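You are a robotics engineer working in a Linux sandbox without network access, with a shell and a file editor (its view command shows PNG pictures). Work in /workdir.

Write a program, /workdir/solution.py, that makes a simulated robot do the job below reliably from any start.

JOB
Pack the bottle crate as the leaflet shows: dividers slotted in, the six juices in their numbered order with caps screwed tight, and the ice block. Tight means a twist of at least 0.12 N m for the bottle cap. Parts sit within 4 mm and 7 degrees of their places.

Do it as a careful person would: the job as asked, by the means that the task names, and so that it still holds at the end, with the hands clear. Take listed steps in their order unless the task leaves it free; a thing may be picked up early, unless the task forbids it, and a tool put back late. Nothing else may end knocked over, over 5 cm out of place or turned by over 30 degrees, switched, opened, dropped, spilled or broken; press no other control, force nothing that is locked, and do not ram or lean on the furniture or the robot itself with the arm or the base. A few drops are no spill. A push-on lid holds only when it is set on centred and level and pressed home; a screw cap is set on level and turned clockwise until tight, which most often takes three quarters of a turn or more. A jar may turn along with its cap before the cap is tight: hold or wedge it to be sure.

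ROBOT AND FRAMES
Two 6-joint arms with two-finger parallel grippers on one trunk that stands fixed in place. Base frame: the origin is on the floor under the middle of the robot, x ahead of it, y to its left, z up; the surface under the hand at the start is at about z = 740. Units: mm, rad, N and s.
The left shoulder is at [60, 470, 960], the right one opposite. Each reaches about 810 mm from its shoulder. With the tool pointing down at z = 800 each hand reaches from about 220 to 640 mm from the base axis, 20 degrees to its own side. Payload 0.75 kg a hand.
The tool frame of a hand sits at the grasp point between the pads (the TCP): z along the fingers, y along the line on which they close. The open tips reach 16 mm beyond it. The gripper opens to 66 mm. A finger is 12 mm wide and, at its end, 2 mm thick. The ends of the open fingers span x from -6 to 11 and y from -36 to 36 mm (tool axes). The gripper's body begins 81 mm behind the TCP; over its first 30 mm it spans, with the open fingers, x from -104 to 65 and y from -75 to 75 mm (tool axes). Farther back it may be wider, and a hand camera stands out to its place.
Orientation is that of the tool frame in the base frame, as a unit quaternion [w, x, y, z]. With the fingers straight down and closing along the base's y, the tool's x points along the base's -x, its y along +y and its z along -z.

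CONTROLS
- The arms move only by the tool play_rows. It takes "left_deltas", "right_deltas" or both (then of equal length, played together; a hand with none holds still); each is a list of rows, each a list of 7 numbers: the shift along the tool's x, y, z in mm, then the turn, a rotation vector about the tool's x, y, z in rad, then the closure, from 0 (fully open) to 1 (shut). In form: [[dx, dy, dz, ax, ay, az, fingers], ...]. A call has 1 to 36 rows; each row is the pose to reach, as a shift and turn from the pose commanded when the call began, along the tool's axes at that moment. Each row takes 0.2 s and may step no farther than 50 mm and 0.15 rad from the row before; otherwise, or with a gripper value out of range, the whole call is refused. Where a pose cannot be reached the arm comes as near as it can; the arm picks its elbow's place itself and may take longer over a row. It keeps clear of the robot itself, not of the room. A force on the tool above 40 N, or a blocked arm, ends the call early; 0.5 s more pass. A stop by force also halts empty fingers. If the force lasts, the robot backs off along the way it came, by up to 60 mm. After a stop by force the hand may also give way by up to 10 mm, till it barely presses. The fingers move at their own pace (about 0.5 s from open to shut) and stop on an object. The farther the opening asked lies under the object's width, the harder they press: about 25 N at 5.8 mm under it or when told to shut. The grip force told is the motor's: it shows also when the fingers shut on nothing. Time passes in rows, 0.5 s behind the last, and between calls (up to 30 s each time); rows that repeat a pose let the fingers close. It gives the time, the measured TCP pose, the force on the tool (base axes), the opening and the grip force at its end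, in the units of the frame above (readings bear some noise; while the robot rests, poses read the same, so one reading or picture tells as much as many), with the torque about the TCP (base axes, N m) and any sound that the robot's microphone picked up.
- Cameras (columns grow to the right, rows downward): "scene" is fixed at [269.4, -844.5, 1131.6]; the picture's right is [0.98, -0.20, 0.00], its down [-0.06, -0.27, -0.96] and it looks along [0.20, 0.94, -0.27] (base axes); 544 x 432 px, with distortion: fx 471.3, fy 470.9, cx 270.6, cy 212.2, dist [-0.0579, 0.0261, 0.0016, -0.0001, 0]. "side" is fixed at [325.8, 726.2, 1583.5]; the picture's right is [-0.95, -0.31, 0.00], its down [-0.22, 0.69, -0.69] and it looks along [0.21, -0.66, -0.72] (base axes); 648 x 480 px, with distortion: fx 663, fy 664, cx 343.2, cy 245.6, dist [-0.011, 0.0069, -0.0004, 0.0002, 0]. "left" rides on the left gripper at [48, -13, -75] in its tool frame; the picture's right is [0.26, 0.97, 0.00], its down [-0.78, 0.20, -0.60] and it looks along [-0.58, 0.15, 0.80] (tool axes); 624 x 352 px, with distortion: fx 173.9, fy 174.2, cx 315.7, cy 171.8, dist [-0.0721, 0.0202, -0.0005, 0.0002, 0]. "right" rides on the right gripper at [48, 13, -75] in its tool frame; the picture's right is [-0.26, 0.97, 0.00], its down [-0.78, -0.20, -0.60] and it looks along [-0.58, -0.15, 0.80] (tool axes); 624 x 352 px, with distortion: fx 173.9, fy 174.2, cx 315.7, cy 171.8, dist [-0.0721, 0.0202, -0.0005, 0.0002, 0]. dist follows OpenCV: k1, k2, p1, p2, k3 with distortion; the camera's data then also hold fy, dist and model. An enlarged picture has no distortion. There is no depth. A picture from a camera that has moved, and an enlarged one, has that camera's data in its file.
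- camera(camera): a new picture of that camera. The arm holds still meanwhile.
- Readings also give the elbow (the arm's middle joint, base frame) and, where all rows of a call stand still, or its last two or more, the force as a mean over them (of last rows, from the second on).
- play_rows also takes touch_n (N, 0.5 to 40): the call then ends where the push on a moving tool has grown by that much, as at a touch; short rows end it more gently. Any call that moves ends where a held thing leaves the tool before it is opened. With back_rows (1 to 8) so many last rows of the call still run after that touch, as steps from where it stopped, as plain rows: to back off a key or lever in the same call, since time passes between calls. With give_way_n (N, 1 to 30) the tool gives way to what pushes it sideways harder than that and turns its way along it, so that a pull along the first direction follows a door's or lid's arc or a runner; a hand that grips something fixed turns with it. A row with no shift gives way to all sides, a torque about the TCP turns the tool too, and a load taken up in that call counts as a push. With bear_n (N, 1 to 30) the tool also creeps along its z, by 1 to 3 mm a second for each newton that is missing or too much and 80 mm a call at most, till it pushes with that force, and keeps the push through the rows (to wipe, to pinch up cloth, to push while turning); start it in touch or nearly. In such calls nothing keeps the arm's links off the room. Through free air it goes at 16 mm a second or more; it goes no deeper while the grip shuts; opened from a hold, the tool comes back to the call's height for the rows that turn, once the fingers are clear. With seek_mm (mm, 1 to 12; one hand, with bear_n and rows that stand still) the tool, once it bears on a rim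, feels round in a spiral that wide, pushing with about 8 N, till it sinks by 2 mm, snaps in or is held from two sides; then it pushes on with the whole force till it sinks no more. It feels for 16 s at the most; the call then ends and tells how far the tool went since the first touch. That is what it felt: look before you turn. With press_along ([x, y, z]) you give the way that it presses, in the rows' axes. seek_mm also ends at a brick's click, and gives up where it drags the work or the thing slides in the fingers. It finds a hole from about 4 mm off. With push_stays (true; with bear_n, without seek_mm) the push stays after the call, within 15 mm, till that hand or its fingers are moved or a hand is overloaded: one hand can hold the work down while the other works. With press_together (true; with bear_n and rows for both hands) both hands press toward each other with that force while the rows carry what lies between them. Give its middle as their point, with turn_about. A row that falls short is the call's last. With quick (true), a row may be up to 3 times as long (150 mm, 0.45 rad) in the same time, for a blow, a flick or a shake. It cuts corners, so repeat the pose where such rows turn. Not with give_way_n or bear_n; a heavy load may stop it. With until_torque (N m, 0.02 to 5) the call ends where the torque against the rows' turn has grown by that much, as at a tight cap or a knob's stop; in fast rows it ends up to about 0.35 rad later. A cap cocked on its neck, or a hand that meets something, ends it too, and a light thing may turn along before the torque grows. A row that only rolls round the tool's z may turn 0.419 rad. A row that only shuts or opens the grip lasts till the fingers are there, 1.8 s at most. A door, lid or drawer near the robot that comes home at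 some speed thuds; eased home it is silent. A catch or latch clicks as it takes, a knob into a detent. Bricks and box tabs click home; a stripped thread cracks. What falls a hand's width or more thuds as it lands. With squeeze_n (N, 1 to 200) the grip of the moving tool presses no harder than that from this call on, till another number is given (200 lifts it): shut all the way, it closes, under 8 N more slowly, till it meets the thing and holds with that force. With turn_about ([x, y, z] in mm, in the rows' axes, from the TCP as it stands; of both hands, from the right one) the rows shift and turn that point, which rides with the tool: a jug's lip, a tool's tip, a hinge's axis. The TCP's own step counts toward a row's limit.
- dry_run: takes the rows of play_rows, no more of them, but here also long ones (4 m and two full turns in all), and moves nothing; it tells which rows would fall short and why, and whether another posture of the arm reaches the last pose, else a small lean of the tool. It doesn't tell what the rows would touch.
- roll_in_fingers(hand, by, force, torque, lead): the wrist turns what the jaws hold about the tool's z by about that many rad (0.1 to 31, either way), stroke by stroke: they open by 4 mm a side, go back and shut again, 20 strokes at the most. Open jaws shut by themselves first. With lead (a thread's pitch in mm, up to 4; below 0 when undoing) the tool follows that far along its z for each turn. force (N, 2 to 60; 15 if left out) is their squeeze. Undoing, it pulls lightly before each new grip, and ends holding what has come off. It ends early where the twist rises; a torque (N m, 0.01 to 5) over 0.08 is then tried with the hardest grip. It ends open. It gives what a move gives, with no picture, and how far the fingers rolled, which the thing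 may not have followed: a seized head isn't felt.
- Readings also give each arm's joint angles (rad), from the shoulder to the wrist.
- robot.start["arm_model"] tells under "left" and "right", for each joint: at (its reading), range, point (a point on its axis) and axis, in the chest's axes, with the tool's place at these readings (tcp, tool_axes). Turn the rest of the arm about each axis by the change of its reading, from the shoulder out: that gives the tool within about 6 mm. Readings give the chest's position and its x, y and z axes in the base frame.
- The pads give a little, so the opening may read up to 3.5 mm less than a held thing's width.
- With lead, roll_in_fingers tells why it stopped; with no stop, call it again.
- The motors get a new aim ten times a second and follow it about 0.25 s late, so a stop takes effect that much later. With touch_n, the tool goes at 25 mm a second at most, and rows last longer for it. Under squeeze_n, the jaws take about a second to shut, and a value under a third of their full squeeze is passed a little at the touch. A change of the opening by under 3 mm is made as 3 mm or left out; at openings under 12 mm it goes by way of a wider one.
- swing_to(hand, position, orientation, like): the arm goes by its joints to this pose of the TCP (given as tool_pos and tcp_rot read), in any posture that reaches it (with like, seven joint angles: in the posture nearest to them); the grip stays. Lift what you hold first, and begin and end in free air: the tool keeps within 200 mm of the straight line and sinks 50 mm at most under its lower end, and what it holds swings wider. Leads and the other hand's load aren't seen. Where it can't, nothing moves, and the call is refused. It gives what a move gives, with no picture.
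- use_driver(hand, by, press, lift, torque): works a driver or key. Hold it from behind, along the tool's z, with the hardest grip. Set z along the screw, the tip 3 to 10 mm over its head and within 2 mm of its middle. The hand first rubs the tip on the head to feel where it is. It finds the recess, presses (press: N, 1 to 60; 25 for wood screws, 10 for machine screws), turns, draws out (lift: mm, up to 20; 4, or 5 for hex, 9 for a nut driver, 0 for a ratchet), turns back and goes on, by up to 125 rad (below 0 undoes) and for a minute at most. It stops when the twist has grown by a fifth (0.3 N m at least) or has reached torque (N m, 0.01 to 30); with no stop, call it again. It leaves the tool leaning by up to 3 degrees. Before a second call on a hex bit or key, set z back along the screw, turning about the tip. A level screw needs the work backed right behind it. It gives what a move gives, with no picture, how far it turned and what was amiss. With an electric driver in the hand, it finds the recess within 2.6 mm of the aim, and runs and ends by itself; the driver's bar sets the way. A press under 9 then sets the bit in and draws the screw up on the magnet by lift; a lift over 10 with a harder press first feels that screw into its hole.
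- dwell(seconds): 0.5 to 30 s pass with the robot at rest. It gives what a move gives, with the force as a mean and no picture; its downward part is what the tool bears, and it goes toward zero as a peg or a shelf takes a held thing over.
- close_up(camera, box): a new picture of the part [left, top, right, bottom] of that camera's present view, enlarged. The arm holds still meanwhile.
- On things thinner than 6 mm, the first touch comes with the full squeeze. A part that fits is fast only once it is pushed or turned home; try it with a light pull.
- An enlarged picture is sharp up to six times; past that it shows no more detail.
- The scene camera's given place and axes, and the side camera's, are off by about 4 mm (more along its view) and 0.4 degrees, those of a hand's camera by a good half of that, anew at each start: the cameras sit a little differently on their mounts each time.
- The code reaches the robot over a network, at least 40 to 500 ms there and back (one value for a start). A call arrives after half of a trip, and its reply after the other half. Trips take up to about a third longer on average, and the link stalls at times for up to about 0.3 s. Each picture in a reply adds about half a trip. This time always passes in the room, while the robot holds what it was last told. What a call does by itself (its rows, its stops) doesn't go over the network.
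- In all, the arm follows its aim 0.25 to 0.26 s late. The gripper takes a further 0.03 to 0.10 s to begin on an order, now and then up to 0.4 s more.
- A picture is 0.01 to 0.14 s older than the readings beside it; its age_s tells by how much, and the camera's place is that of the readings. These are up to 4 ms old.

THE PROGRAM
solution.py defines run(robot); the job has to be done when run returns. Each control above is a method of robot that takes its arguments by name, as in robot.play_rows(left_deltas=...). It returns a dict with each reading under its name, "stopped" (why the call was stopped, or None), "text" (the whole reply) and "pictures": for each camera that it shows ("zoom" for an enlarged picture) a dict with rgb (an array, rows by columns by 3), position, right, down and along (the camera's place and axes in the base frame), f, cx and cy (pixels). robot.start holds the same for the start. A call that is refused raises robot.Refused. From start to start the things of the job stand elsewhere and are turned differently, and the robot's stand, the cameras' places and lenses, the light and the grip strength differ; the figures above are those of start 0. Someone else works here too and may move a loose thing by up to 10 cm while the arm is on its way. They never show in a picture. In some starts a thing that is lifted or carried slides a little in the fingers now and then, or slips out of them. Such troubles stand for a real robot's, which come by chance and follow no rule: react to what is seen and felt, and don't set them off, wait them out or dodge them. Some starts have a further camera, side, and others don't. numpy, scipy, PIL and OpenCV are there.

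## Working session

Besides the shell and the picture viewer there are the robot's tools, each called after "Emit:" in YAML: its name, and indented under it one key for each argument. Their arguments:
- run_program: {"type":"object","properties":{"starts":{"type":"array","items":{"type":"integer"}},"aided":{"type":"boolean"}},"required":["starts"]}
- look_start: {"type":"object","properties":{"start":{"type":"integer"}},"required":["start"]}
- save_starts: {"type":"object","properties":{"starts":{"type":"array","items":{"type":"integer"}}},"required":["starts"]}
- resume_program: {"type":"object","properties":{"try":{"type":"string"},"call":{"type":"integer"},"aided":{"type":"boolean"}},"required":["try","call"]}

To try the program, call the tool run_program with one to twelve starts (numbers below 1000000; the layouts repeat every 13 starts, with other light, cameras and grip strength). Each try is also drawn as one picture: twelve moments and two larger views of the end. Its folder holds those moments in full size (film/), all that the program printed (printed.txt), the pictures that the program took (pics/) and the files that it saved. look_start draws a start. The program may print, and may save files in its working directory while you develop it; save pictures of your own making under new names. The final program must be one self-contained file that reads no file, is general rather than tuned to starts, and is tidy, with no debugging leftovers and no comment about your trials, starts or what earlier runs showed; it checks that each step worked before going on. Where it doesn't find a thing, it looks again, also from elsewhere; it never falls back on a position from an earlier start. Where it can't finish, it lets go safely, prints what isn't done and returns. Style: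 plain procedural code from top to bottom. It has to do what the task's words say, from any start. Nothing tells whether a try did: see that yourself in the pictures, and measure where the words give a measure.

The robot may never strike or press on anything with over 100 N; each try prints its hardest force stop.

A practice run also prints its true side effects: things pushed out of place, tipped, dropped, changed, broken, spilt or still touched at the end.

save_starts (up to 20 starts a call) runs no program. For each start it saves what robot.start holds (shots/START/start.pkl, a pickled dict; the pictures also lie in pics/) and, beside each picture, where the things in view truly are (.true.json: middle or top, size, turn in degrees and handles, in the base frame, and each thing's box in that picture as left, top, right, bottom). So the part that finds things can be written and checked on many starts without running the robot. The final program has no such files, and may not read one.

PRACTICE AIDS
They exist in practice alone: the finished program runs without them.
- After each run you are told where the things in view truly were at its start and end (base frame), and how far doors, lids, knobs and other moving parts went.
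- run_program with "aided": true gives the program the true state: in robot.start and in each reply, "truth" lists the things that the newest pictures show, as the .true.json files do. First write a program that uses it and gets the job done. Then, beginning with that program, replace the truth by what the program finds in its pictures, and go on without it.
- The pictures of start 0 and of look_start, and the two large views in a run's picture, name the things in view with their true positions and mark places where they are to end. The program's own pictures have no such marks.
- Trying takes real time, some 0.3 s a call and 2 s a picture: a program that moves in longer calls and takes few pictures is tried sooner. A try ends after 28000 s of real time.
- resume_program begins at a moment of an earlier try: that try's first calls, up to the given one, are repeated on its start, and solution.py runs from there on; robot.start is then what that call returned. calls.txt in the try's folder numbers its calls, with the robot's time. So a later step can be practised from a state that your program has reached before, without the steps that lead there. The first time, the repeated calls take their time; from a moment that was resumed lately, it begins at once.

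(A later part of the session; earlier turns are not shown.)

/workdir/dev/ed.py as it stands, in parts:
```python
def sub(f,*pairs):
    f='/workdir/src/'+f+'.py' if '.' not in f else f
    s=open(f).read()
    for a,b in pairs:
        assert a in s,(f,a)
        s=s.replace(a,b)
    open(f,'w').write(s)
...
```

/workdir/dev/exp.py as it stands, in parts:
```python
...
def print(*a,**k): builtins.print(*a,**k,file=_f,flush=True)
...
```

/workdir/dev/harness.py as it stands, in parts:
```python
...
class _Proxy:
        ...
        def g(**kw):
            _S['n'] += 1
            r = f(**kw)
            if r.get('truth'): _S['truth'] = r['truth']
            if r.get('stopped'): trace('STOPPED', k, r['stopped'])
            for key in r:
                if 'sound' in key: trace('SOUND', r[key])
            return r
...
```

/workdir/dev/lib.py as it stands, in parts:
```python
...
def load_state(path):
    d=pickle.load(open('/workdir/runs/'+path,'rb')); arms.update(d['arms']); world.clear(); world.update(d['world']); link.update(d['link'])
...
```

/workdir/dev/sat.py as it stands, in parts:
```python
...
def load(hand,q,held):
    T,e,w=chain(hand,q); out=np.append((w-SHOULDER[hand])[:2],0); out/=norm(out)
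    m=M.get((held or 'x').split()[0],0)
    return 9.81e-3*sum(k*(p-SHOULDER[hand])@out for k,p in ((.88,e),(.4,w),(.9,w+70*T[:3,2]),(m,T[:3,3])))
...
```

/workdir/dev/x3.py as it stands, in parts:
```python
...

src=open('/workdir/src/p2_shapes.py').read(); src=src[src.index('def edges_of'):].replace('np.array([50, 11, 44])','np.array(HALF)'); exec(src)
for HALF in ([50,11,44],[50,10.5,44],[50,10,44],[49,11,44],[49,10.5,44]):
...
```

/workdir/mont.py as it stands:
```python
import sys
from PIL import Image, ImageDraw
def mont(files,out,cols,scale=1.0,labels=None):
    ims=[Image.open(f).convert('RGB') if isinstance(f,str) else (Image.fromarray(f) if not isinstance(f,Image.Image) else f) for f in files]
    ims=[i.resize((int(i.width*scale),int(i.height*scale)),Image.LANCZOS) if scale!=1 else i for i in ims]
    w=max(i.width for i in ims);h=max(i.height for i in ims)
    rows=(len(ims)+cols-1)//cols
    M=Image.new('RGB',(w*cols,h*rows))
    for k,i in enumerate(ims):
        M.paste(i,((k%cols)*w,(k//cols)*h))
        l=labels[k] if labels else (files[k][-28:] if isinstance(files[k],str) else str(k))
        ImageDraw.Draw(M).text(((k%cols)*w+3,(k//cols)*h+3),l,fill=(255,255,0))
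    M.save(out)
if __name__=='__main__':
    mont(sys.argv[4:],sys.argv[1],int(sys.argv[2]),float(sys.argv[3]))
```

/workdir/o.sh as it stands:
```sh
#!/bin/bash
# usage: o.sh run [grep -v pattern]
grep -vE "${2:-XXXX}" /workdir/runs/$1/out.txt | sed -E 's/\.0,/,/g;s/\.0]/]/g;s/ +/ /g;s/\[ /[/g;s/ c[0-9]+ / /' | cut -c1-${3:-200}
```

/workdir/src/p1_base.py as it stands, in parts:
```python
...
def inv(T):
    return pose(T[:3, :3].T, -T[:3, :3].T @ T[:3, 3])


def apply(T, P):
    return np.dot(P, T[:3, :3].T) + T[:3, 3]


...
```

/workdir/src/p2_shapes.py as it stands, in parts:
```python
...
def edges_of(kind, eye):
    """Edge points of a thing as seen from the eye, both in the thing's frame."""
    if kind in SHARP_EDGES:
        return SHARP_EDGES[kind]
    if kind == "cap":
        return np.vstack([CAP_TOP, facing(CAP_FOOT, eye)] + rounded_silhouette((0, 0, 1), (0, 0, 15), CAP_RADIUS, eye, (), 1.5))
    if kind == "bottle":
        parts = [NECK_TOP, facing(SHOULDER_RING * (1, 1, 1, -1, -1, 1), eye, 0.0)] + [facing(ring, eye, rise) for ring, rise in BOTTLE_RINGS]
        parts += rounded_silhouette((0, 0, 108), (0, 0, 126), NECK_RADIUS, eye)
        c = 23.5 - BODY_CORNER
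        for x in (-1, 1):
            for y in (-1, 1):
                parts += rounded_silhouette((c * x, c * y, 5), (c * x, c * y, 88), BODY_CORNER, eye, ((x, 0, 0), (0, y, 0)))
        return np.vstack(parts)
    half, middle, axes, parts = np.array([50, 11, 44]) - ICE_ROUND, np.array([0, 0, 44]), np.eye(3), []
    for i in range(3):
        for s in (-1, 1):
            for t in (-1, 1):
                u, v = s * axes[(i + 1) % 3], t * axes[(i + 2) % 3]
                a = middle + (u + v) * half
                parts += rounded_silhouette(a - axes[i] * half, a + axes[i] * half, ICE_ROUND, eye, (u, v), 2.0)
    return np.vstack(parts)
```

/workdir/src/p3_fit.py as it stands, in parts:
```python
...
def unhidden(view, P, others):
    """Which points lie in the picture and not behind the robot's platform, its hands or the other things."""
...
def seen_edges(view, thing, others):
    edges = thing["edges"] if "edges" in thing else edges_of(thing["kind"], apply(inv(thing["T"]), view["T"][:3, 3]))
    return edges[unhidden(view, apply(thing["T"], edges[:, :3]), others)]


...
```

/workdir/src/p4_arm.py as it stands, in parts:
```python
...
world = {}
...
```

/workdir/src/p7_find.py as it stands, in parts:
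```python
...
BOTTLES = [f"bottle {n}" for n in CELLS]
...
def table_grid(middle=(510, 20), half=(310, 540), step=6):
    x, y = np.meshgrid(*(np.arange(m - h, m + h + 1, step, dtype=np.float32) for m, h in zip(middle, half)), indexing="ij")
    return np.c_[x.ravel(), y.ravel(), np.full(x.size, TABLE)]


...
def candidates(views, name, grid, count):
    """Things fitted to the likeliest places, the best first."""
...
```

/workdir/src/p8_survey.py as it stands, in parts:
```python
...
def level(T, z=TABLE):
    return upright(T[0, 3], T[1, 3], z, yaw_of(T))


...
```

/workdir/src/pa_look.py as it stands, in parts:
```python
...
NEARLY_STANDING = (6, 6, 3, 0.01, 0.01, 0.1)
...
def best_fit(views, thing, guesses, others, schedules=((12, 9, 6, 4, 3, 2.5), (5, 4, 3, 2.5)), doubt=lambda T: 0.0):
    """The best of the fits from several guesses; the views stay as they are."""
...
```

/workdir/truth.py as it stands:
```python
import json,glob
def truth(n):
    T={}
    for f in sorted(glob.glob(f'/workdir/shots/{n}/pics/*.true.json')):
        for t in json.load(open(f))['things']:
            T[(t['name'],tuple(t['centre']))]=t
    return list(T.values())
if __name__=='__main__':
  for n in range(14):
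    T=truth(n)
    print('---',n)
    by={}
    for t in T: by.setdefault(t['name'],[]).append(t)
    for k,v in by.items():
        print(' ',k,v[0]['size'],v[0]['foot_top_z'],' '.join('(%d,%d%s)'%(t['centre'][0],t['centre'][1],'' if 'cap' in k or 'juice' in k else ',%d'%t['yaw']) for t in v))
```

```bash
cd /workdir; cat src/pc_hands.py; cat dev/ed.py; cat ev.sh dev/o.sh
```

```text
# ---------------------------------------------------------------- picking up and setting down

def approach(hand, name, grip):
    """Bring the open fingers round a thing, by a last look at it."""
    before = world[name]["T"]
    if width(hand) < OPENING - 3:
        set_fingers(hand, OPENING)
    travel(hand, backed(before @ grip["approach"]))
    if not look_at(hand, name):
        raise gone(name)
    T = world[name]["T"]
    turn = yaw_of(before) if world[name]["kind"] in ("bottle", "cap") else yaw_of(T)
    anchor = apply(grip["approach"], (0, 0, PAD))
    goal = pose(rot_z(turn), apply(T, anchor) - rot_z(turn) @ anchor) @ grip["approach"]
    arms[hand]["closure"] = 1 - grip["opening"] / OPENING
    slide(hand, backed(goal, 0.6 * BACK_OFF), 12)
    free = not slide(hand, goal, 12) and (inv(goal) @ tool(hand))[2, 3] > -6
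    if free:
        settle(hand, goal, 1.0, 2)
    if not free or norm(tool(hand)[:3, 3] - goal[:3, 3]) > 6:
        raise Trouble(f"the fingers met something at the {name}")
    trace("at grip", name, (inv(goal) @ tool(hand))[:3, 3], rotvec(inv(goal) @ tool(hand)) / DEG)  #DBG


def take_hold(hand, name, thickness):
    if name in BOTTLES:
        for spare in (10, 6, 2):
            set_fingers(hand, thickness + spare)
    opening = set_fingers(hand, 0)
    trace("shut", name, opening, link["now"][hand + "_grip_force"])  #DBG
    if not max(thickness - 5, 0.4) < opening < thickness + 6:
        raise gone(name)


def pick(plan):
    hand, name, grip = plan["hand"], plan["name"], plan["grip"]
    approach(hand, name, grip)
    thing = world[name]
    held = inv(thing["T"]) @ tool(hand) @ inv(grip["approach"]) @ grip["T"]
    take_hold(hand, name, THICKNESS[thing["kind"]])
    thing.pop("base", None)
    held = held @ shift(0, -(held[:3, 3] @ held[:3, 1]), 0)
    origin = level(shift(*plan["draw"]) @ tool(hand) @ inv(held), thing["T"][2, 3])
    arms[hand].update(held=name, grip=held, plan=dict(plan, origin=origin))
    if plan["draw"].any():
        carry(hand, raised(shift(*plan["draw"]) @ tool(hand), 14), 6, False)
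        trace("drawn", tool(hand)[:3, 3] - (origin @ held)[:3, 3], link["now"][hand + "_contact_force"])  #DBG
    carry(hand, within_reach(hand, raised(tool(hand), LIFT)), 10)


def carry(hand, goal, step, free=True):
    stopped = slide(hand, goal, step, free)
    if stopped:
        raise Trouble(f"the {arms[hand]['held']} was held up: {stopped}")


def tool_for(hand, T):
    return T @ arms[hand]["grip"]


def let_go(hand, spare):
    """Open the fingers and draw the hand back."""
    name = arms[hand]["held"]
    held_things()
    arms[hand].update(held=None, grip=None)
    set_fingers(hand, width(hand) + spare)
    slide(hand, within_reach(hand, backed(tool(hand), 45)), 15)
    return name


def set_down(hand, goal):
    """Stand what the hand holds on the table."""
    travel(hand, tool_for(hand, raised(goal, 25)))
    if arms[hand]["held"] not in CAPS:
        measure_held(hand)
    carry(hand, tool_for(hand, raised(goal, 8)), 12)
    for depth in (3, 8, 13):
        carry(hand, tool_for(hand, raised(goal, -depth)), 4, False)
        trace("set down", arms[hand]["held"], held_things()[0]["T"], link["now"][hand + "_contact_force"])  #DBG
        if held_things()[0]["T"][2, 3] > goal[2, 3] - depth + 1.5:
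            break
    if held_things()[0]["T"][2, 3] > goal[2, 3] + 16:
        raise Trouble(f"the {arms[hand]['held']} did not come down on the table")
    name = let_go(hand, 16)
    put_down(name, level(world[name]["T"]))


UPRIGHT_REACH = 568.0


def reach_to(hand, point):
    return norm((np.asarray(point) - SHOULDER[hand])[:2])


def nearest_hand(point):
    return min(SIDE, key=lambda hand: reach_to(hand, point))


def seat_places(crate, kind):
    if kind in SEATS:
        return [apply(crate, seat[:3, 3]) for seat in SEATS[kind]]
    return [apply(crate, (x, y, 0)) for x, y in CELLS.values()]


def users_of(name, crate):
    """The hands that can put this thing into a crate in that pose."""
    places = seat_places(crate, world[name]["kind"])
    if name in BOTTLES:
        place = places[BOTTLES.index(name)]
        return [hand for hand in SIDE if reach_to(hand, place) < 640 or hand == nearest_hand(place)]
    if name in CAPS:
        return [hand for hand in SIDE if sum(reach_to(hand, p) < UPRIGHT_REACH for p in places) > 2] or list(SIDE)
    return [min(SIDE, key=lambda hand: sum(reach_to(hand, p) for p in places))]


def with_room(name, planner, crate):
    """The planner's plan for a thing, once all that is in its way has been set aside."""
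    world[name]["waiting"] = True
    try:
        for _ in range(8):
            plan = planner()
            if plan is None or not plan["obstacles"]:
                return plan
            first = plan["obstacles"][0]
            set_aside(first, users_of(first, crate), crate, plan["balls"])
        return None
    finally:
        world[name]["waiting"] = False


def room_to_take(thing, hands, crate, max_lean=1.0):
    """Whether one of the hands gets at the thing with the crate in this pose and full."""
    full = [dict(kind="crate", T=crate)] + [dict(kind="bottle", T=crate @ shift(x, y, FLOOR + 4)) for x, y in CELLS.values()]
    for hand, grip in itertools.product(hands, GRIPS[thing["kind"]]):
        T = thing["T"] @ grip["approach"]
        if lean_of(T) <= max_lean and strain(hand, (T, backed(T))) is not None:
            balls = coming_to(hand, T, grip["opening"])
            if min(gap_to_things(balls, full + [world["rack"]]), gap_to_room(balls)) > 7:
                return True
    return False


def set_aside(name, users, crate, keep_clear=np.zeros((0, 4))):
    """Move a thing to a free spot, away from the crate's place, where one of these hands can take it from straight above, or else nearer to them."""
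    thing, others = world[name], others_than(name) + [dict(name="place", kind="crate", T=crate)]
    radius = {"cap": 48, "bottle": 52, "ice": 74}[thing["kind"]]
    here, near_spots, half_way = thing["T"][:3, 3], [], []
    for spot in table_grid((450, 0), (200, 460), 20):
        reach = min(reach_to(hand, spot) for hand in users)
        stretch = min(max(reach_to(hand, spot), reach_to(hand, here) - 30) for hand in SIDE)
        option = dict(spot=spot, reach=reach, cost=norm(spot - here) / 400 + max(reach - 510, 0) / 100 + max(stretch - 590, 0) / 80)
        if reach > 270 and stretch < 760 and spot[0] > PLATFORM[0] + radius + 15 and norm(spot - here) > 40:
            if reach < 565:
                near_spots.append(option)
            elif reach < min(690, min(reach_to(hand, here) for hand in users) - 50):
                half_way.append(option)

    def examine(option):
        column = np.array([(*option["spot"][:2], TABLE + z, 0) for z in (8, 60, HEIGHT[thing["kind"]]) if z <= HEIGHT[thing["kind"]]])
        gap = min(gap_to_things(column, others, 200), gap_to_clutter(column), gap_between_arms(column, keep_clear) if len(keep_clear) else 200)
        max_lean = 0.01 if name in CAPS and option["reach"] < 565 else 1.0
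        if gap > radius and room_to_take(dict(thing, T=upright(*option["spot"], yaw_of(thing["T"]))), users, crate, max_lean):
            return max(radius + 25 - gap, 0) / 100
        return None

    def planner(spots):
        best = None
        for tried, option in enumerate(itertools.islice(best_first(spots, examine), 40)):
            plan = plan_move(name, [upright(*option["spot"], yaw_of(thing["T"]) + turn) for turn in np.radians(np.arange(0, 360, 45))], 25)
            best = plan if plan and (best is None or len(plan["obstacles"]) < len(best["obstacles"])) else best
            if best and (not best["obstacles"] or tried > 3):
                break
        return best

    plan = with_room(name, lambda: planner(near_spots) or planner(half_way), crate)
    if plan is None:
        raise NoRoom(f"there is no spot for the {name}")
    pick(plan)
    set_down(plan["hand"], plan["goal"])


def free_the_shut_in(crate):
    """Set aside what no hand would get at once the crate is in this pose and full."""
    for thing in others_than():
        if is_loose(thing) and not room_to_take(thing, SIDE, crate):
            with contextlib.suppress(NoRoom):
                set_aside(thing["name"], users_of(thing["name"], crate), crate)


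# ---------------------------------------------------------------- sliding the crate and the rack

def swept(name, goal):
    """Balls that cover a thing, and what it holds, on its way to the goal."""
    start = world[name]["T"]
    balls = np.vstack([moved_balls(inv(start) @ thing["T"], THING_BALLS[thing["kind"]][::2])
                       for thing in world.values() if name in (thing["name"], thing.get("base"))])
    n = int(max(norm(goal[:3, 3] - start[:3, 3]) / 25, angle_between(start, goal) / 0.2)) + 1
    return np.vstack([moved_balls(between(start, goal, (i + 1) / n), balls) for i in range(n)])


def around(name):
    return [thing for thing in others_than(name) if thing.get("base") != name]


def tilted(grip, angle):
    """A grip tipped over the edge that it pinches."""
    along = cross(grip[:3, 1], np.array([0, 0, 1.0]))
    return nudge(grip, np.r_[0, 0, 0, angle * along], apply(grip, (0, 0, PAD)))


def plan_slide(name, handle, goal):
    """How to slide a thing to the goal by a grip on the handle, which is the thing itself or stands in it."""
    start, options, body = world[name]["T"], [], swept(name, goal)
    kind, offset = world[handle]["kind"], inv(start) @ world[handle]["T"]
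    tilts = np.radians([0, -6, 6] + ([-12, 12, -18, 18, -24, 24] if name == "rack" else []))
    for hand in empty_hands():
        for grip in GRIPS[kind]:
            ends = [next((a for a in tilts if strain(hand, (T @ tilted(grip["T"], a), backed(T @ tilted(grip["T"], a)))) is not None), None)
                    for T in (start @ offset, goal @ offset)]
            if None not in ends:
                poses = [between(start, goal, f) @ offset @ tilted(grip["T"], ends[0] + f * (ends[1] - ends[0])) for f in np.linspace(0, 1, 9)]
                effort = strain(hand, poses)
                if effort is not None and np.abs(np.diff([inverse(hand, T) for T in poses], axis=0)).max() < 1:
                    lever = norm(apply(offset @ grip["T"], (0, 0, PAD))[:2])
                    options.append(dict(hand=hand, name=name, handle=handle, goal=goal, poses=poses, cost=grip["cost"] + effort + lever / 200 + 5 * np.abs(ends).sum(),
                                        grip=dict(grip, approach=tilted(grip["T"], ends[0]), opening=grip["opening"] + 20 * abs(ends[0]))))

    def examine(option):
        hand, fingers = option["hand"], finger_balls(option["grip"]["opening"])
        own = [thing for thing in world.values() if name in (thing["name"], thing.get("base"))]
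        room = crowding(coming_to(hand, option["poses"][0], option["grip"]["opening"]), own)
        balls = np.vstack([arm_balls(hand, inverse(hand, T), fingers) for T in option["poses"] + [backed(option["poses"][i], 50) for i in (0, -1)]])
        near = obstacles(np.vstack([balls, body]), around(name), 9)
        option.update(obstacles=near, balls=np.vstack([balls, body]))
        return None if room is None or near is None or gap_to_room(balls) < 8 else room[0] + 1.5 * len(near)

    return next(best_first(options, examine), None)


def slide_thing(plan):
    hand, name, handle = plan["hand"], plan["name"], plan["handle"]
    trace("slide", name, handle, hand, plan["goal"], "lean", lean_of(plan["poses"][0]) / DEG, lean_of(plan["poses"][-1]) / DEG)  #DBG
    make_room(hand, [inverse(hand, T) for T in plan["poses"]])
    approach(hand, handle, plan["grip"])
    take_hold(hand, handle, THICKNESS[world[handle]["kind"]])
    error = shift(*(tool(hand)[:3, 3] - plan["poses"][0][:3, 3]))
    poses = [tool(hand)] + [within_reach(hand, error @ T) for T in plan["poses"][1:]]
    stopped = follow(hand, [inverse(hand, between(A, B, share), np.inf) for A, B in zip(poses, poses[1:])
                            for share in np.linspace(0, 1, int(norm(B[:3, 3] - A[:3, 3]) / 12) + 2)[1:]], False)
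    trace("slid", stopped, (inv(poses[-1]) @ tool(hand))[:3, 3], width(hand))  #DBG
    done = np.argmin([norm(T[:3, 3] - tool(hand)[:3, 3]) + 100 * angle_between(T, tool(hand)) for T in poses]) / (len(poses) - 1)
    put_down(name, between(world[name]["T"], plan["goal"], done if stopped else 1.0))
    set_fingers(hand, plan["grip"]["opening"])
    slide(hand, within_reach(hand, backed(tool(hand))), 15)
    set_fingers(hand, OPENING)
    if not look_at(hand, name):
        raise gone(name)


def sub(f,*pairs):
    f='/workdir/src/'+f+'.py' if '.' not in f else f
    s=open(f).read()
    for a,b in pairs:
        assert a in s,(f,a)
        s=s.replace(a,b)
    open(f,'w').write(s)
def cut(f,a,b,new):
    f='/workdir/src/'+f+'.py' if '.' not in f else f
    s=open(f).read(); i=s.index(a); j=s.index(b,i+1) if b else len(s)
    open(f,'w').write(s[:i]+new+s[j:])
#!/bin/bash
for d in /workdir/runs/$1_*; do echo == $d; grep -E "SETBACK|SHORT|OFF GOAL|REHOOK|CAUGHT|RETIGHTEN|PRESS|STOPPED|SOUND|EXC|END|drawn" $d/out.txt | sed -E 's/\(the readings are from after the stop\); the commanded pose is now the measured one//' | cut -c1-230 | head -${2:-25}; done
o () 
{ 
    awk -v a=$2 -v b=$3 '{n=substr($1,2)+0; if(n>=a&&n<=b)print}' runs/$1/out.txt > /tmp/x.txt;
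    sed -E 's/^#([0-9]+) t[0-9]+ c[0-9]+/\1/; s/\.0([],])/\1/g; s/\. / /g; s/\.\]/]/g; s/TRUE /T/g; s/,//g; s/ +/ /g; s/\[ /[/g; s/([ [-])0\./\1./g' /tmp/x.txt | cut -c1-170
}
```

```bash
cd /workdir; ls dev; grep -n "ice" src/p7_find.py src/p8_survey.py src/p5_plan.py src/p4_arm.py | head -20; python3 - <<'E'
import json,glob
j=json.load(open(glob.glob('shots/0/pics/*side.true.json')[0]))
print([t for t in (j if isinstance(j,list) else j['things']) if 'ice' in str(t.get('name','')) and 'juice' not in str(t.get('name'))])
E
ls runs/047_start52 | head -80 | tr '\n' ' '
```

```text
004_start0.pkl
004_start13.pkl
__pycache__
c1.py
c2.py
c3.py
cal0.pkl
clut.py
d1.py
ed.py
exp.py
f1.py
f2.py
fit1.py
fit2.py
fit3.py
g1.py
g2.py
grid.py
harness.py
hooks.sh
k1.py
kin.py
lay.py
lib.py
m1.py
m2.py
m3.py
m4.py
mock.py
o.sh
p1.py
pic.py
r1.py
rec.py
res.py
resid.py
resid2.py
sat.py
t1.py
t10.py
t11.py
t12.py
t13.py
t2.py
t3.py
t4.py
t5.py
t6.py
t7.py
t8.py
t9.py
v1.py
v2.py
vis0.py
w1.py
w2.py
x1.py
x2.py
x3.py
yaws.py
yaws2.py
yaws3.py
src/p7_find.py:6:           "ice": (198, 230, 0.36, 1, 0.6, 9), "cap": (-40, 320, 0, 0.42, 0, 0.6), "rack": (14, 36, 0.38, 0.9, 0.2, 0.72),
src/p7_find.py:20:          "ice": (np.vstack([ring(4, (12, 45, 78), 3), ring(28, (20, 70))]), ring(95, (0,)), 40, np.arange(0, 180, 7.5)),
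src/p7_find.py:23:SURE = {"bottle": 0.33, "ice": 0.5, "rack": 0.5, "cap": 0.6}
src/p8_survey.py:78:    for name in BOTTLES[:5] + ["ice", "rack"] + BOTTLES[5:]:
src/p8_survey.py:90:    return [name for name in BOTTLES + CAPS + ["ice", "rack"] if name not in world]
src/p5_plan.py:10:ROUNDED["ice"] = np.array([centred(46, 7, 0, 88)]), np.array([4])
src/p4_arm.py:7:MASS = {"bottle": 0.22, "ice": 0.17, "long": 0.02, "short": 0.02, "cap": 0.0}
[{'name': 'ice block', 'centre': [375.0, 202.0, 784.0], 'size': [100.0, 22.0, 88.0], 'yaw': 69.0, 'tilt': 0, 'foot_top_z': [740.0, 828.0], 'box': [397, 333, 451, 418]}]
calls.txt film film.png k_45_survey.pkl o001_47_refindcap3.jpg o002_63_refindcap4.jpg o003_77_refindcap5.jpg o004_105_refindshorta.jpg o005_116_refindrack.jpg o006_118_refindlong.jpg o007_129_fitlong.jpg o008_134_fitlong.jpg o009_139_fitlong.jpg o010_142_fitlong.jpg o011_151_fitlong.jpg o012_153_refindshortb.jpg o013_161_fitshortb.jpg o014_167_fitshortb.jpg o015_172_fitshortb.jpg o016_177_fitshortb.jpg o017_183_fitshortb.jpg o018_192_fitshortb.jpg o019_194_refindshorta.jpg o020_202_fitshorta.jpg o021_207_fitshorta.jpg o022_212_fitshorta.jpg o023_215_fitshorta.jpg o024_224_fitshorta.jpg o025_226_refindbottle1.jpg o026_239_fitbottle1.jpg o027_243_fitbottle1.jpg o028_246_fitbottle1.jpg o029_251_fitbottle1.jpg o030_254_fitbottle1.jpg o031_263_fitbottle1.jpg o032_265_refindbottle2.jpg o033_280_fitbottle2.jpg o034_283_fitbottle2.jpg o035_288_fitbottle2.jpg o036_292_fitbottle2.jpg o037_295_fitbottle2.jpg o038_304_fitbottle2.jpg o039_306_refindbottle3.jpg o040_319_fitbottle3.jpg o041_323_fitbottle3.jpg o042_326_fitbottle3.jpg o043_331_fitbottle3.jpg o044_336_fitbottle3.jpg o045_342_fitbottle3.jpg o046_348_fitbottle3.jpg o047_357_fitbottle3.jpg o048_359_refindbottle4.jpg o049_370_fitbottle4.jpg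 o050_375_fitbottle4.jpg o051_378_fitbottle4.jpg o052_381_fitbottle4.jpg o053_386_fitbottle4.jpg o054_391_fitbottle4.jpg o055_396_fitbottle4.jpg o056_399_fitbottle4.jpg o057_409_fitbottle4.jpg o058_411_refindbottle5.jpg o059_424_fitbottle5.jpg o060_427_fitbottle5.jpg o061_432_fitbottle5.jpg o062_435_fitbottle5.jpg o063_440_fitbottle5.jpg o064_442_refindcrate.jpg o065_443_fitbottle5.jpg o066_452_fitbottle5.jpg o067_454_refindbottle6.jpg o068_464_fitbottle6.jpg o069_467_fitbottle6.jpg o070_471_refindcrate.jpg o071_472_fitbottle6.jpg o072_476_refindcrate.jpg o073_477_fitbottle6.jpg o074_482_refindcrate.jpg o075_483_fitbottle6.jpg o076_488_refindcrate.jpg 
```

```bash
cd /workdir; cat src/p7_find.py src/p8_survey.py; cat dev/lib.py
```

```text
# ---------------------------------------------------------------- finding things
# Colours are hue (degrees), saturation and brightness, all relative to the grey of the table.

COLOURS = {"bottle 1": (72, 150, 0.22, 1, 0.4, 9), "bottle 2": (41, 62, 0.4, 1, 0.75, 9), "bottle 3": (14, 31, 0.5, 1, 0.85, 9),
           "bottle 4": (-22, 9, 0.35, 1, 0.4, 9), "bottle 5": (245, 300, 0.22, 1, 0.3, 9), "bottle 6": (30, 72, 0.055, 0.32, 0.7, 9),
           "ice": (198, 230, 0.36, 1, 0.6, 9), "cap": (-40, 320, 0, 0.42, 0, 0.6), "rack": (14, 36, 0.38, 0.9, 0.2, 0.72),
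           "crate": (24, 43, 0.25, 0.85, 0.35, 9)}
DIVIDERS = ["long", "short b", "short a"]
BOTTLES = [f"bottle {n}" for n in CELLS]
CAPS = [f"cap {n}" for n in CELLS]


def ring(radius, heights, n=8):
    return np.array([(radius * math.cos(a), radius * math.sin(a), z) for z in heights for a in np.arange(n) * 2 * PI / n])


# Where a thing's colour is to be seen, where it is not, how far off its best vote may lie, and the turns to try.
PROBES = {"bottle": (np.vstack([ring(16, (12, 34), 6), ring(20, (94,))]), ring(46, (0,)), 12, np.arange(0, 90, 15)),
          "cap": (np.vstack([ring(11, (6, 15), 6), ring(0, (15,), 1)]), ring(33, (0, 16)), 8, [0]),
          "ice": (np.vstack([ring(4, (12, 45, 78), 3), ring(28, (20, 70))]), ring(95, (0,)), 40, np.arange(0, 180, 7.5)),
          "rack": (np.vstack([ring(40, (25, 55)), ring(15, (40,), 4)]), ring(115, (0,), 12), 40, np.arange(0, 360, 7.5)),
          "crate": (np.vstack([ring(50, (10, 60)), ring(75, (35,))]), ring(160, (0,), 12), 70, np.arange(0, 180, 6))}
SURE = {"bottle": 0.33, "ice": 0.5, "rack": 0.5, "cap": 0.6}
RACK_PARTS = [("rack", np.eye(4))] + [(name.split()[0], shift(0, y, 6)) for name, y in RACK_SLOTS.items()]


def table_grid(middle=(510, 20), half=(310, 540), step=6):
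    x, y = np.meshgrid(*(np.arange(m - h, m + h + 1, step, dtype=np.float32) for m, h in zip(middle, half)), indexing="ij")
    return np.c_[x.ravel(), y.ravel(), np.full(x.size, TABLE)]


def colours(view):
    """Hue, saturation and brightness of each pixel; brightness is -1 where a hand hides the view."""
    if "colours" not in view:
        h, w = view["rgb"].shape[:2]
        rays = np.dstack([*((g - c) / view["f"] for g, c in zip(np.meshgrid(np.arange(2, w, 5), np.arange(2, h, 5)), view["c"])),
                          np.ones((len(range(2, h, 5)), len(range(2, w, 5))))])
        covered = np.any([hidden(400 * rays.reshape(-1, 3), np.zeros(3), T, blocks, -1.0) for T, blocks in view["hands"]], axis=0)
        covered = cv2.resize(covered.reshape(rays.shape[:2]).astype(np.uint8), (w, h), interpolation=cv2.INTER_NEAREST) > 0
        soft = cv2.GaussianBlur(view["rgb"], (0, 0), 1.2).astype(np.float32) + 1
        u, Y = pixels(view, table_grid((440, 0), (220, 380), 8))
        x, y = u[in_frame(view, u, Y)].T.astype(int)
        table = soft[y, x][~covered[y, x]]
        if len(table) > 100:
            tint = table.min(1) / table.max(1)
            arms[view["hand"]]["grey"] = np.median(table[(tint >= np.quantile(tint, 0.4)) & (tint <= np.quantile(tint, 0.95))], 0)
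        hsv = cv2.cvtColor(soft / arms[view["hand"]].get("grey", np.float32([140, 132, 120])), cv2.COLOR_RGB2HSV)
        hsv[..., 0] = (hsv[..., 0] + 40) % 360 - 40
        hsv[covered, 2] = -1
        view["colours"] = hsv
    return view["colours"]


def colour_votes(views, name, grid, points):
    """For each place of the grid, the share of the points round it that shows the thing's colour."""
    limits = np.array(COLOURS.get(name, COLOURS["cap"]), np.float32)
    hits, seen = np.zeros((2, len(grid)))
    for view in views:
        hsv = colours(view)
        found = np.pad((1 + cv2.inRange(hsv, limits[::2], limits[1::2]) // 255) * (hsv[..., 2] >= 0), 1)[grid_pixels(view, grid, points)]
        hits += np.count_nonzero(found == 2, axis=1)
        seen += np.count_nonzero(found, axis=1)
    return hits / (seen + 0.4 * len(points))


def likely_places(views, name, grid, count, taken=()):
    """The places on the table that have most of the thing's colour, with their votes."""
    inside, outside, radius, _ = PROBES[name.split()[0]]
    votes = colour_votes(views, name, grid, inside)
    grid, votes = grid[votes > 0.12], votes[votes > 0.12]
    if not len(grid):
        return []
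    votes -= 0.7 * colour_votes(views, name, grid, outside)
    for thing in taken:
        blocks = SOLIDS[thing["kind"]]
        votes[(np.abs(apply(inv(thing["T"]), grid)[:, :2]) < blocks[:, 1, :2].max(0) + 6).all(1)] = 0
    places = []
    while len(places) < count and votes.max() > 0.1:
        best = votes.argmax()
        places.append((grid[best], votes[best]))
        votes[np.linalg.norm(grid - grid[best], axis=1) < max(25, radius)] = 0
    return places


def views_of(views, T, most=4):
    """Copies of the nearest views that show this place."""
    P = apply(T, ring(20, (0, 60)))
    shown = [(unhidden(view, P, []).mean() / norm(view["T"][:3, 3] - T[:3, 3]), i) for i, view in enumerate(views)]
    for view in views:
        gradients(view)
    return [dict(views[i]) for share, i in sorted(shown, reverse=True)[:most] if share > 0]


def candidates(views, name, grid, count):
    """Things fitted to the likeliest places, the best first."""
    kind, found, others = name.split()[0], [], others_than(name)
    _, _, radius, yaws = PROBES[kind]
    parts = RACK_PARTS if kind == "rack" else None
    for view in views:
        edge_maps(view, 2)
    for place, vote in likely_places(views, name, grid, count, others):
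        near = views_of(views, shift(*place))
        for T in sweep(near, new_thing(name, kind, shift(*place)), radius, np.radians(yaws), others, 3.0, keep=2, parts=parts):
            thing = new_thing(name, kind, T)
            if parts:
                thing["edges"] = np.vstack([(SHARP_EDGES[k].reshape(-1, 2, 3) + [offset[:3, 3], (0, 0, 0)]).reshape(-1, 6) for k, offset in parts])
            fit([dict(view) for view in near], [thing], others + [dict(kind=k, T=T @ offset) for k, offset in (parts or [])[1:]], (6, 5, 4, 3, 2.5, 2.5))
            thing.pop("edges", None)
            found.append(dict(thing, vote=vote, merit=thing["score"] ** 2 * min(1, thing["count"] / 100) ** 0.3 * vote ** 0.5))
        if kind != "cap" and max(thing["merit"] for thing in found) > SURE[kind]:
            break
    return sorted(found, key=lambda thing: -thing["merit"])


# ---------------------------------------------------------------- the first look round

STATIONS = ((360, 90, -0.3, 0.0), (610, 90, -0.5, 0.45), (610, 330, -0.1, 0.3), (360, 330, 0.0, 0.0))


def survey_views(turn=0.0):
    """Pictures of the whole table, from four stations on each side."""
    views = []
    for hand, s in SIDE.items():
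        for x, y, heading, lean in STATIONS:
            travel(hand, within_reach(hand, looking_at(hand, (x, y * s, TABLE), heading * s + turn, lean, 400)))
            if "measured_mount" not in arms[hand]:
                measure_mount(hand)
            views.append(zoom(hand, (123, 0, 507, 216)))
    return views


def level(T, z=TABLE):
    return upright(T[0, 3], T[1, 3], z, yaw_of(T))


def first_sight_of_crate(views):
    for place, _ in likely_places(views, "crate", table_grid(), 4):
        for view in views_of(views, shift(*place), 3):
            sighting = search_crate(view, shift(*place), 70, np.radians(PROBES["crate"][3]))
            if sighting and sighting["score"] > 0.75:
                return sighting
    return None


def calibration_poses(hand, crate, count=5):
    """Poses high over the table that show the crate, with joint angles as unlike as can be."""
    middle = apply(crate, (0, 0, 45))
    outward = math.atan2(*(middle - SHOULDER[hand])[1::-1])
    poses = [looking_at(hand, middle, outward + turn, lean, distance, roll) for distance in (290, 350) for turn in (0, -0.5, 0.5)
             for lean in (0.0, 0.25, 0.5, 0.75) for roll in (0, -0.7, 0.7, -1.4, 1.4)]
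    found = [(T, inverse(hand, T, REACH - 8)) for T in poses]
    found = [(T, q) for T, q in found if q is not None and q[4] > 0.45 and (coarse_arm(hand, q) @ (0, 0, 1, -1)).min() > TABLE + 165]
    chosen = found[:1]
    while len(chosen) < min(count, len(found)):
        chosen.append(max(found, key=lambda item: min(norm((item[1] - q) * (2, 1, 1, 1.5, 1, 0.6)) for _, q in chosen)))
    return [T for T, _ in sorted(chosen, key=lambda item: item[1][5])]


def calibrate_on_crate(first):
    """Show the crate to each hand from several sides and work out where the arms truly are."""
    sightings, views = [first], []
    crate = calibrate(sightings)
    for hand in SIDE:
        for T in calibration_poses(hand, crate):
            travel(hand, T)
            known = sum(s["hand"] == hand for s in sightings)
            views.append(zoom_on(hand, corners(dict(kind="crate", T=crate)), 12 if known > 1 else 40))
            sighting = search_crate(views[-1], crate, 15 if known > 1 else 60, np.radians([-6, -3, 0, 3, 6]))
            if sighting:
                sightings.append(sighting)
                crate = calibrate(sightings)
        travel(hand, resting_pose(hand))
    for view in views:
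        refresh(view)
    sightings = [s for s in (sight_crate(view, [crate, crate @ upright(0, 0, 0, PI)]) for view in views) if s]
    if any(sum(s["hand"] == hand for s in sightings) < 3 for hand in SIDE):
        raise Trouble("the crate was not seen well enough")
    world["crate"] = new_thing("crate", "crate", calibrate(sightings))
    trace("sightings", [(s["hand"][0], round(s["score"], 2), round(float(s["misfit"]), 1)) for s in sightings], [arms[h]["offset"] * 1000 for h in SIDE])  #DBG


def find_dividers(views):
    for name, y in RACK_SLOTS.items():
        world[name] = new_thing(name, name.split()[0], world["rack"]["T"] @ shift(0, y, 6))
    fit(views_of(views, world["rack"]["T"]), [world[name] for name in RACK_SLOTS], others_than(), (4, 3, 2.5))
    for name, y in RACK_SLOTS.items():
        world[name].update(base="rack", seat=shift((inv(world["rack"]["T"]) @ world[name]["T"])[0, 3], y, 6))


def find_all(views):
    """Enter into the world whatever is missing from it and can be seen."""
    for name in BOTTLES[:5] + ["ice", "rack"] + BOTTLES[5:]:
        if name not in world:
            found = candidates(views, name, table_grid(), 6)
            if found and found[0]["merit"] > 0.55 * SURE[found[0]["kind"]]:
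                world[name] = found[0]
                if name == "rack":
                    find_dividers(views)
    missing = [name for name in CAPS if name not in world]
    for cap in candidates(views, "cap", table_grid(), 12) if missing else []:
        if missing and cap["merit"] > 0.6 * SURE["cap"] and gap_to_things(moved_balls(cap["T"], np.array([[0, 0, 8.0, 0]])), others_than()) > 8:
            name = missing.pop(0)
            world[name] = dict(cap, name=name)
    return [name for name in BOTTLES + CAPS + ["ice", "rack"] if name not in world]


def find_clutter(views):
    """Note the places on the table that show edges from all sides, though no thing of the job stands there."""
    grid = table_grid((440, 0), (240, 560), 9)
    plain, busy = np.zeros((2, len(grid)))
    for view in views:
        seen = unhidden(view, grid, [])
        for thing in others_than():
            seen &= ~hidden(grid, view["T"][:3, 3], thing["T"], SOLIDS[thing["kind"]], -16.0 if thing["kind"] == "cap" else -36.0)
        edges = cv2.dilate((np.hypot(*gradients(view)).max(2) > 0.04).astype(np.uint8), np.ones((13, 13), np.uint8))
        found = np.pad(edges, 1)[grid_pixels(view, grid, np.zeros((1, 3)))][:, 0] > 0
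        plain += seen & ~found
        busy += seen & found
    cluttered = grid[(busy > 1) & (plain == 0), :2]
    cluttered = cluttered[(cdist(cluttered, cluttered) < 20).sum(1) > 5]
    link["clutter"] = cKDTree(cluttered) if len(cluttered) else None


def find_rest(views):
    """Find what is missing from the world; if these views don't show it, look from elsewhere."""
    for turn in (0.5, -0.5, None):
        missing = find_all(views)
        if not missing or turn is None:
            break
        views = survey_views(turn)
    keep("survey", (views, world))  #DBG
    trace("found", [(n, t["T"][:2, 3].round().tolist(), round(t.get("merit", 0), 2)) for n, t in world.items() if not t.get("base")])  #DBG
    if missing:
        raise Trouble("not found: " + ", ".join(missing))
    find_clutter(views)


def look_round():
    views = survey_views()
    first = first_sight_of_crate(views) or first_sight_of_crate(survey_views(0.5))
    if not first:
        raise Trouble("the crate was not found")
    calibrate_on_crate(first)
    for view in views:
        refresh(view)
    find_rest(views)


import glob,pickle,sys,json,time
sys.path.append('/workdir')
from mont import mont
for f in sorted(glob.glob('/workdir/src/p*.py')): exec(compile(open(f).read(),f,'exec'))
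record=truth_error=trace=show=keep=checkpoint=lambda *a:None
np.set_printoptions(precision=2,suppress=True,linewidth=170)
def oldview(l):
    p=l['pic'];U,_,V=np.linalg.svd(np.array([p['right'],p['down'],p['along']],float).T);T=pose(U@V,p['position'])
    v=dict(rgb=p['rgb'],f=p['f'],c=np.array([p['cx'],p['cy']]),T=T,told=T,hand=l['cam'],hands=[],slack=FIXED)
    if l['cam'] in SIDE:
        h=l['cam'];M=MOUNT0[h];v['q']=inverse(h,T@inv(M),700);v['width']=l['r'][h+'_width'];v['hands']=[(inv(M),finger_blocks(v['width']))]
    return v
MOUNT0={'left':pose(rot([-0.5436,-0.4197,1.2653]),[47.46,-12.39,-74.52]),'right':pose(rot([-0.4477,-0.5841,1.7595]),[47.29,12.31,-75.47])}
def draw(view,things,others=(),s=1,gamma=1):
    img=view['rgb'] if gamma==1 else (255*(view['rgb']/255.)**gamma).astype(np.uint8)
    img=cv2.resize(img,None,fx=s,fy=s,interpolation=cv2.INTER_CUBIC) if s!=1 else img.copy()
    oo=[t for t in things if t['kind'] in SOLIDS]+[o for o in others if all(o.get('name')!=t.get('name') for t in things)]
    for t in things:
        e=seen_edges(view,t,oo)
        if len(e):
            u=project_edges(view,t['T'],e)[2]
            for x,y in ((u+.5)*s-.5).round().astype(int): img[y,x]=(0,255,0) if t['kind']!='bottle' else (0,255,255)
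    return img
from truth import truth
KIND={'bottle crate':'crate','long divider':'long','short divider':'short','ice block':'ice','juice bottle':'bottle','bottle cap':'cap'}
def true_things(n):
    return [dict(name='t%d'%i,kind=KIND[t['name']],T=upright(t['centre'][0],t['centre'][1],t['foot_top_z'][0],t['yaw']*DEG),slack=STANDING) for i,t in enumerate(truth(n%13))]

def load_survey(n):
    L=pickle.load(open(f'/workdir/runs/008_start{n}/log.pkl','rb'))
    for h in SIDE: arms[h]=dict(offset=np.zeros(6),mount=MOUNT[h],held=None)
    V=[]
    for l in L:
        if l['cam'] in SIDE:
            v=oldview(l);v['read']=inverse(v['hand'],v['T']@inv(MOUNT[v['hand']]),np.inf);v['slack']=CALIBRATED
            if l['tag']=='survey': V.append(v)
            elif v['width']>60:
                globals()['zoom']=lambda h,b:v
                assert measure_mount(v['hand'])
    for v in V: refresh(v);v['hands']=[(inv(arms[v['hand']]['mount']),finger_blocks(66))]
    return V
STARTS=(7,8,9,10,11,12,14,15,16,17,18,19)

def load_state(path):
    d=pickle.load(open('/workdir/runs/'+path,'rb')); arms.update(d['arms']); world.clear(); world.update(d['world']); link.update(d['link'])
def trace(*a): print(*[('<%.0f %.0f %.0f y%.0f>'%(*x[:3,3],yaw_of(x)/DEG) if isinstance(x,np.ndarray) and x.shape==(4,4) else '%.2f'%x if isinstance(x,float) else x) for x in a])
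```

```bash
cd /workdir; cat > dev/x4.py <<'E'
exec(open('/workdir/dev/x3.py').read().split("src=open")[0])
src=open('/workdir/src/p2_shapes.py').read(); src=src[src.index('def edges_of'):].replace('np.array([50, 11, 44])','np.array(HALF)'); exec(src)
old=seen_edges
def new(view,thing,others): return old(view,thing,[o for o in others if not (o is thing and thing['kind']=='ice')])
for nm,f in (('old',old),('new',new)):
 seen_edges=f
 for HALF in ([50,11,44],[50,10.5,44]):
  for r in (3,4,5,6,8):
    ICE_ROUND=float(r); zs=[];sc=[];ct=[]
    for v,T in cases:
        t=best_fit([dict(v)],dict(name='ice',kind='ice',T=T,slack=NEARLY_STANDING),[T,level(T)],[],((5,4,3,2.5),)); zs.append(t['T'][2,3]-740); sc.append(t['score']); ct.append(t['count'])
    print(nm,HALF,r,np.round(zs).astype(int),'mean %.1f sd %.1f score %.3f n %d'%(np.mean(zs),np.std(zs),np.mean(sc),np.mean(ct)))
E
python3 dev/x4.py
```

```text
old [50, 11, 44] 3 [ -7  -6  -3  -3  -5  -3 -10 -10  -1  -5  -2  -9  -4  -4 -10  -4  -3  -2  -3  -2  -1 -10  -3  -5] mean -4.8 sd 3.0 score 0.912 n 181
old [50, 11, 44] 4 [ -5  -2  -2  -2  -2  -2  -9  -9   0  -4  -2  -7 -10  -3  -9  -3  -2  -1  -2  -2   0 -10  -2  -4] mean -3.9 sd 3.2 score 0.923 n 176
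old [50, 11, 44] 5 [-4 -4  0 -1 -5 -1 -6 -6  0 -5 -1 -8 -7 -8 -9 -2  0  0 -3 -2  0 -9  0 -2] mean -3.5 sd 3.1 score 0.956 n 143
old [50, 11, 44] 6 [-4 -3  0 -1 -5 -1 -6 -5  1 -4  0 -8 -6 -8 -8 -1  1  1 -2 -1  1 -7  1 -2] mean -2.7 sd 3.0 score 0.968 n 139
old [50, 11, 44] 8 [-4 -5  1  0 -3  0 -5 -5  1 -3  1 -6 -6 -7 -7  0  2  2 -4  1  2 -6  1 -1] mean -2.1 sd 3.1 score 0.951 n 116
old [50, 10.5, 44] 3 [-5 -2 -2 -2 -2 -1 -4 -3  0 -4 -2 -6 -3 -5 -7 -3 -2 -1 -1  0  0 -2 -2 -5] mean -2.7 sd 1.8 score 0.934 n 182
old [50, 10.5, 44] 4 [-2 -2 -1 -2 -2  0 -2 -2  0 -1 -1 -3 -1 -2 -6 -2 -1  0 -1  1  0 -2  0 -5] mean -1.6 sd 1.5 score 0.951 n 154
old [50, 10.5, 44] 5 [-2 -1  0 -1 -2  0 -2 -2  1 -2  0 -4 -4 -4 -4 -1  4  0 -1  1  1 -2  0 -4] mean -1.2 sd 2.0 score 0.954 n 134
old [50, 10.5, 44] 6 [-1  0  0 -1 -1  0 -1 -1  1 -1  1 -4  1 -3 -4  0  5  1  0  0  1 -4  1 -4] mean -0.5 sd 2.0 score 0.950 n 122
old [50, 10.5, 44] 8 [-3  0  1  0 -3 -1 -6 -6  1 -6  1 -7 -7  0  0 -1  3  1 -2  0  2 -7  1 -3] mean -1.8 sd 3.2 score 0.947 n 81
new [50, 11, 44] 3 [ -7  -6  -3  -3  -5  -3 -10 -10  -1  -5  -2  -9  -4  -4 -10  -4  -3  -2  -3  -2  -1 -10  -3  -5] mean -4.8 sd 3.0 score 0.912 n 181
new [50, 11, 44] 4 [ -5  -2  -2  -2  -2  -2  -9  -9   0  -4  -2  -7 -10  -3  -9  -3  -2  -1  -2  -2   0 -10  -2  -4] mean -3.9 sd 3.2 score 0.923 n 176
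new [50, 11, 44] 5 [ -3  -4  -1  -1  -4  -1  -7  -7   0  -5  -1  -6  -8  -2 -10  -1  -1   0  -1  -2   0  -8  -1  -2] mean -3.1 sd 2.9 score 0.924 n 167
new [50, 11, 44] 6 [-1 -3  0 -1 -1 -1 -6 -6  1 -3  0 -7 -7 -7 -8 -1  0  1 -1 -1  1 -6  0 -2] mean -2.4 sd 3.0 score 0.922 n 167
new [50, 11, 44] 8 [-2 -1  2  0 -3  0 -5 -2  2 -3  2 -6  2 -7 -6  1  1  3 -4  0  2  2  2  0] mean -0.8 sd 2.9 score 0.925 n 155
new [50, 10.5, 44] 3 [-5 -2 -2 -2 -2 -1 -4 -3  0 -4 -2 -6 -3 -5 -7 -3 -2 -1 -1  0  0 -2 -2 -5] mean -2.7 sd 1.8 score 0.934 n 182
new [50, 10.5, 44] 4 [-3 -2 -1 -2 -2 -1 -2 -2  0 -2 -1 -4 -1 -3 -6 -2 -1  0 -1  1  0 -2  0 -2] mean -1.6 sd 1.3 score 0.944 n 177
new [50, 10.5, 44] 5 [-1 -1  0 -1 -1  0  0  0  1 -1  0 -3 -4 -1 -2 -1  0  1 -1  1  1 -1  0 -4] mean -0.7 sd 1.4 score 0.946 n 169
new [50, 10.5, 44] 6 [ 0  0  2  0  0  1  1  1  2  1  1 -2  1 -1  1  0  3  2  0  2  1 -5  1 -4] mean 0.3 sd 1.8 score 0.952 n 165
new [50, 10.5, 44] 8 [-2  0  5  1  2  2 -1  0  4  0  2 -2  1 -4 -3  2  4  4  2  2  3  2  4 -2] mean 1.1 sd 2.3 score 0.919 n 154
```

```bash
cd /workdir; cat > dev/x5.py <<'E'
exec(open('/workdir/dev/lib.py').read())
trace=lambda *a:None
for f in sorted(glob.glob('/workdir/runs/04[5-7]_*/k_*_survey.pkl')):
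    run=f.split('/')[-2]; n=int(f.split('_')[-2])
    states=sorted(int(g.split('_')[-1][:-4]) for g in glob.glob(f'/workdir/runs/{run}/state_*.pkl'))
    load_state(f'{run}/state_{min(s for s in states if s>=n)}.pkl')
    views,w=pickle.load(open(f,'rb'))
    if 'ice' not in w or w['ice'].get('base'): continue
    world.clear(); world.update({k:v for k,v in w.items() if k in BOTTLES[:5]+['crate']})
    c=candidates(views,'ice',table_grid(),6)
    print(run,n,'old %.2f'%w['ice'].get('merit',0),'new',[(round(t['merit'],2),round(t['score'],2),t['count']) for t in c[:3]],(inv(w['ice']['T'])@c[0]['T'])[:3,3])
E
python3 - <<'E'
exec(open('dev/ed.py').read())
sub('p2_shapes',("np.array([50, 11, 44]) - ICE_ROUND","np.array([50, 10.5, 44]) - ICE_ROUND"))
sub('p3_fit',("""    return edges[unhidden(view, apply(thing["T"], edges[:, :3]), others)]""",
"""    others = [other for other in others if other is not thing or thing["kind"] != "ice"]
    return edges[unhidden(view, apply(thing["T"], edges[:, :3]), others)]"""))
E
time python3 dev/x5.py
```

```text
045_start47 219 old 0.70 new [(np.float64(0.73), 0.97, 498), (np.float64(0.73), 0.97, 494)] [-0.13  0.1   0.01]
045_start47 43 old 0.73 new [(np.float64(0.72), 0.97, 440), (np.float64(0.71), 0.96, 443)] [-0.33 -0.07  0.05]
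045_start47 602 old 0.72 new [(np.float64(0.71), 0.97, 530), (np.float64(0.71), 0.97, 530)] [-0.17  0.31  0.02]
045_start47 774 old 0.71 new [(np.float64(0.71), 0.97, 532), (np.float64(0.71), 0.96, 533)] [-0.32  0.2   0.01]
045_start48 45 old 0.87 new [(np.float64(0.87), 1.0, 551), (np.float64(0.87), 1.0, 550)] [ 0.15 -0.29 -0.09]
045_start49 44 old 0.55 new [(np.float64(0.64), 0.93, 370), (np.float64(0.56), 0.87, 369)] [-0.75  0.31 -0.04]
045_start50 1024 old 0.71 new [(np.float64(0.75), 0.97, 403), (np.float64(0.75), 0.97, 403)] [-0.04  0.43  0.04]
045_start50 44 old 0.63 new [(np.float64(0.66), 0.93, 591), (np.float64(0.66), 0.93, 591)] [-1.09 -0.31 -0.01]
046_start51 46 old 0.67 new [(np.float64(0.72), 0.95, 634), (np.float64(0.72), 0.95, 634)] [-0.15 -0.18 -0.01]
046_start55 43 old 0.56 new [(np.float64(0.61), 0.92, 405), (np.float64(0.3), 0.65, 415)] [ 0.08 -4.54  0.02]
046_start56 257 old 0.69 new [(np.float64(0.7), 0.97, 356), (np.float64(0.7), 0.97, 356)] [ 0.14 -0.25  0.05]
046_start56 397 old 0.67 new [(np.float64(0.69), 0.97, 356), (np.float64(0.69), 0.97, 356)] [ 0.15 -0.31  0.04]
046_start56 42 old 0.81 new [(np.float64(0.81), 0.98, 470), (np.float64(0.81), 0.98, 485)] [-0.56 -0.13  0.09]
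046_start56 893 old 0.75 new [(np.float64(0.76), 0.99, 341), (np.float64(0.74), 0.97, 345)] [0.05 0.48 0.09]
046_start59 43 old 0.84 new [(np.float64(0.85), 1.0, 487), (np.float64(0.85), 1.0, 487)] [-0.21 -0.73 -0.05]
047_start52 45 old 0.65 new [(np.float64(0.66), 0.95, 356), (np.float64(0.66), 0.95, 356)] [ 0.49 -0.74  0.08]
047_start53 45 old 0.70 new [(np.float64(0.73), 0.96, 611), (np.float64(0.72), 0.95, 611)] [-0.16  0.12 -0.02]
047_start54 43 old 0.68 new [(np.float64(0.63), 0.9, 409), (np.float64(0.61), 0.88, 430)] [ 0.02 -2.77  0.02]
047_start57 43 old 0.68 new [(np.float64(0.69), 0.94, 510), (np.float64(0.68), 0.93, 511)] [ 0.02  0.04 -0.06]
real	0m30.271s
user	0m29.467s
sys	0m0.960s
```

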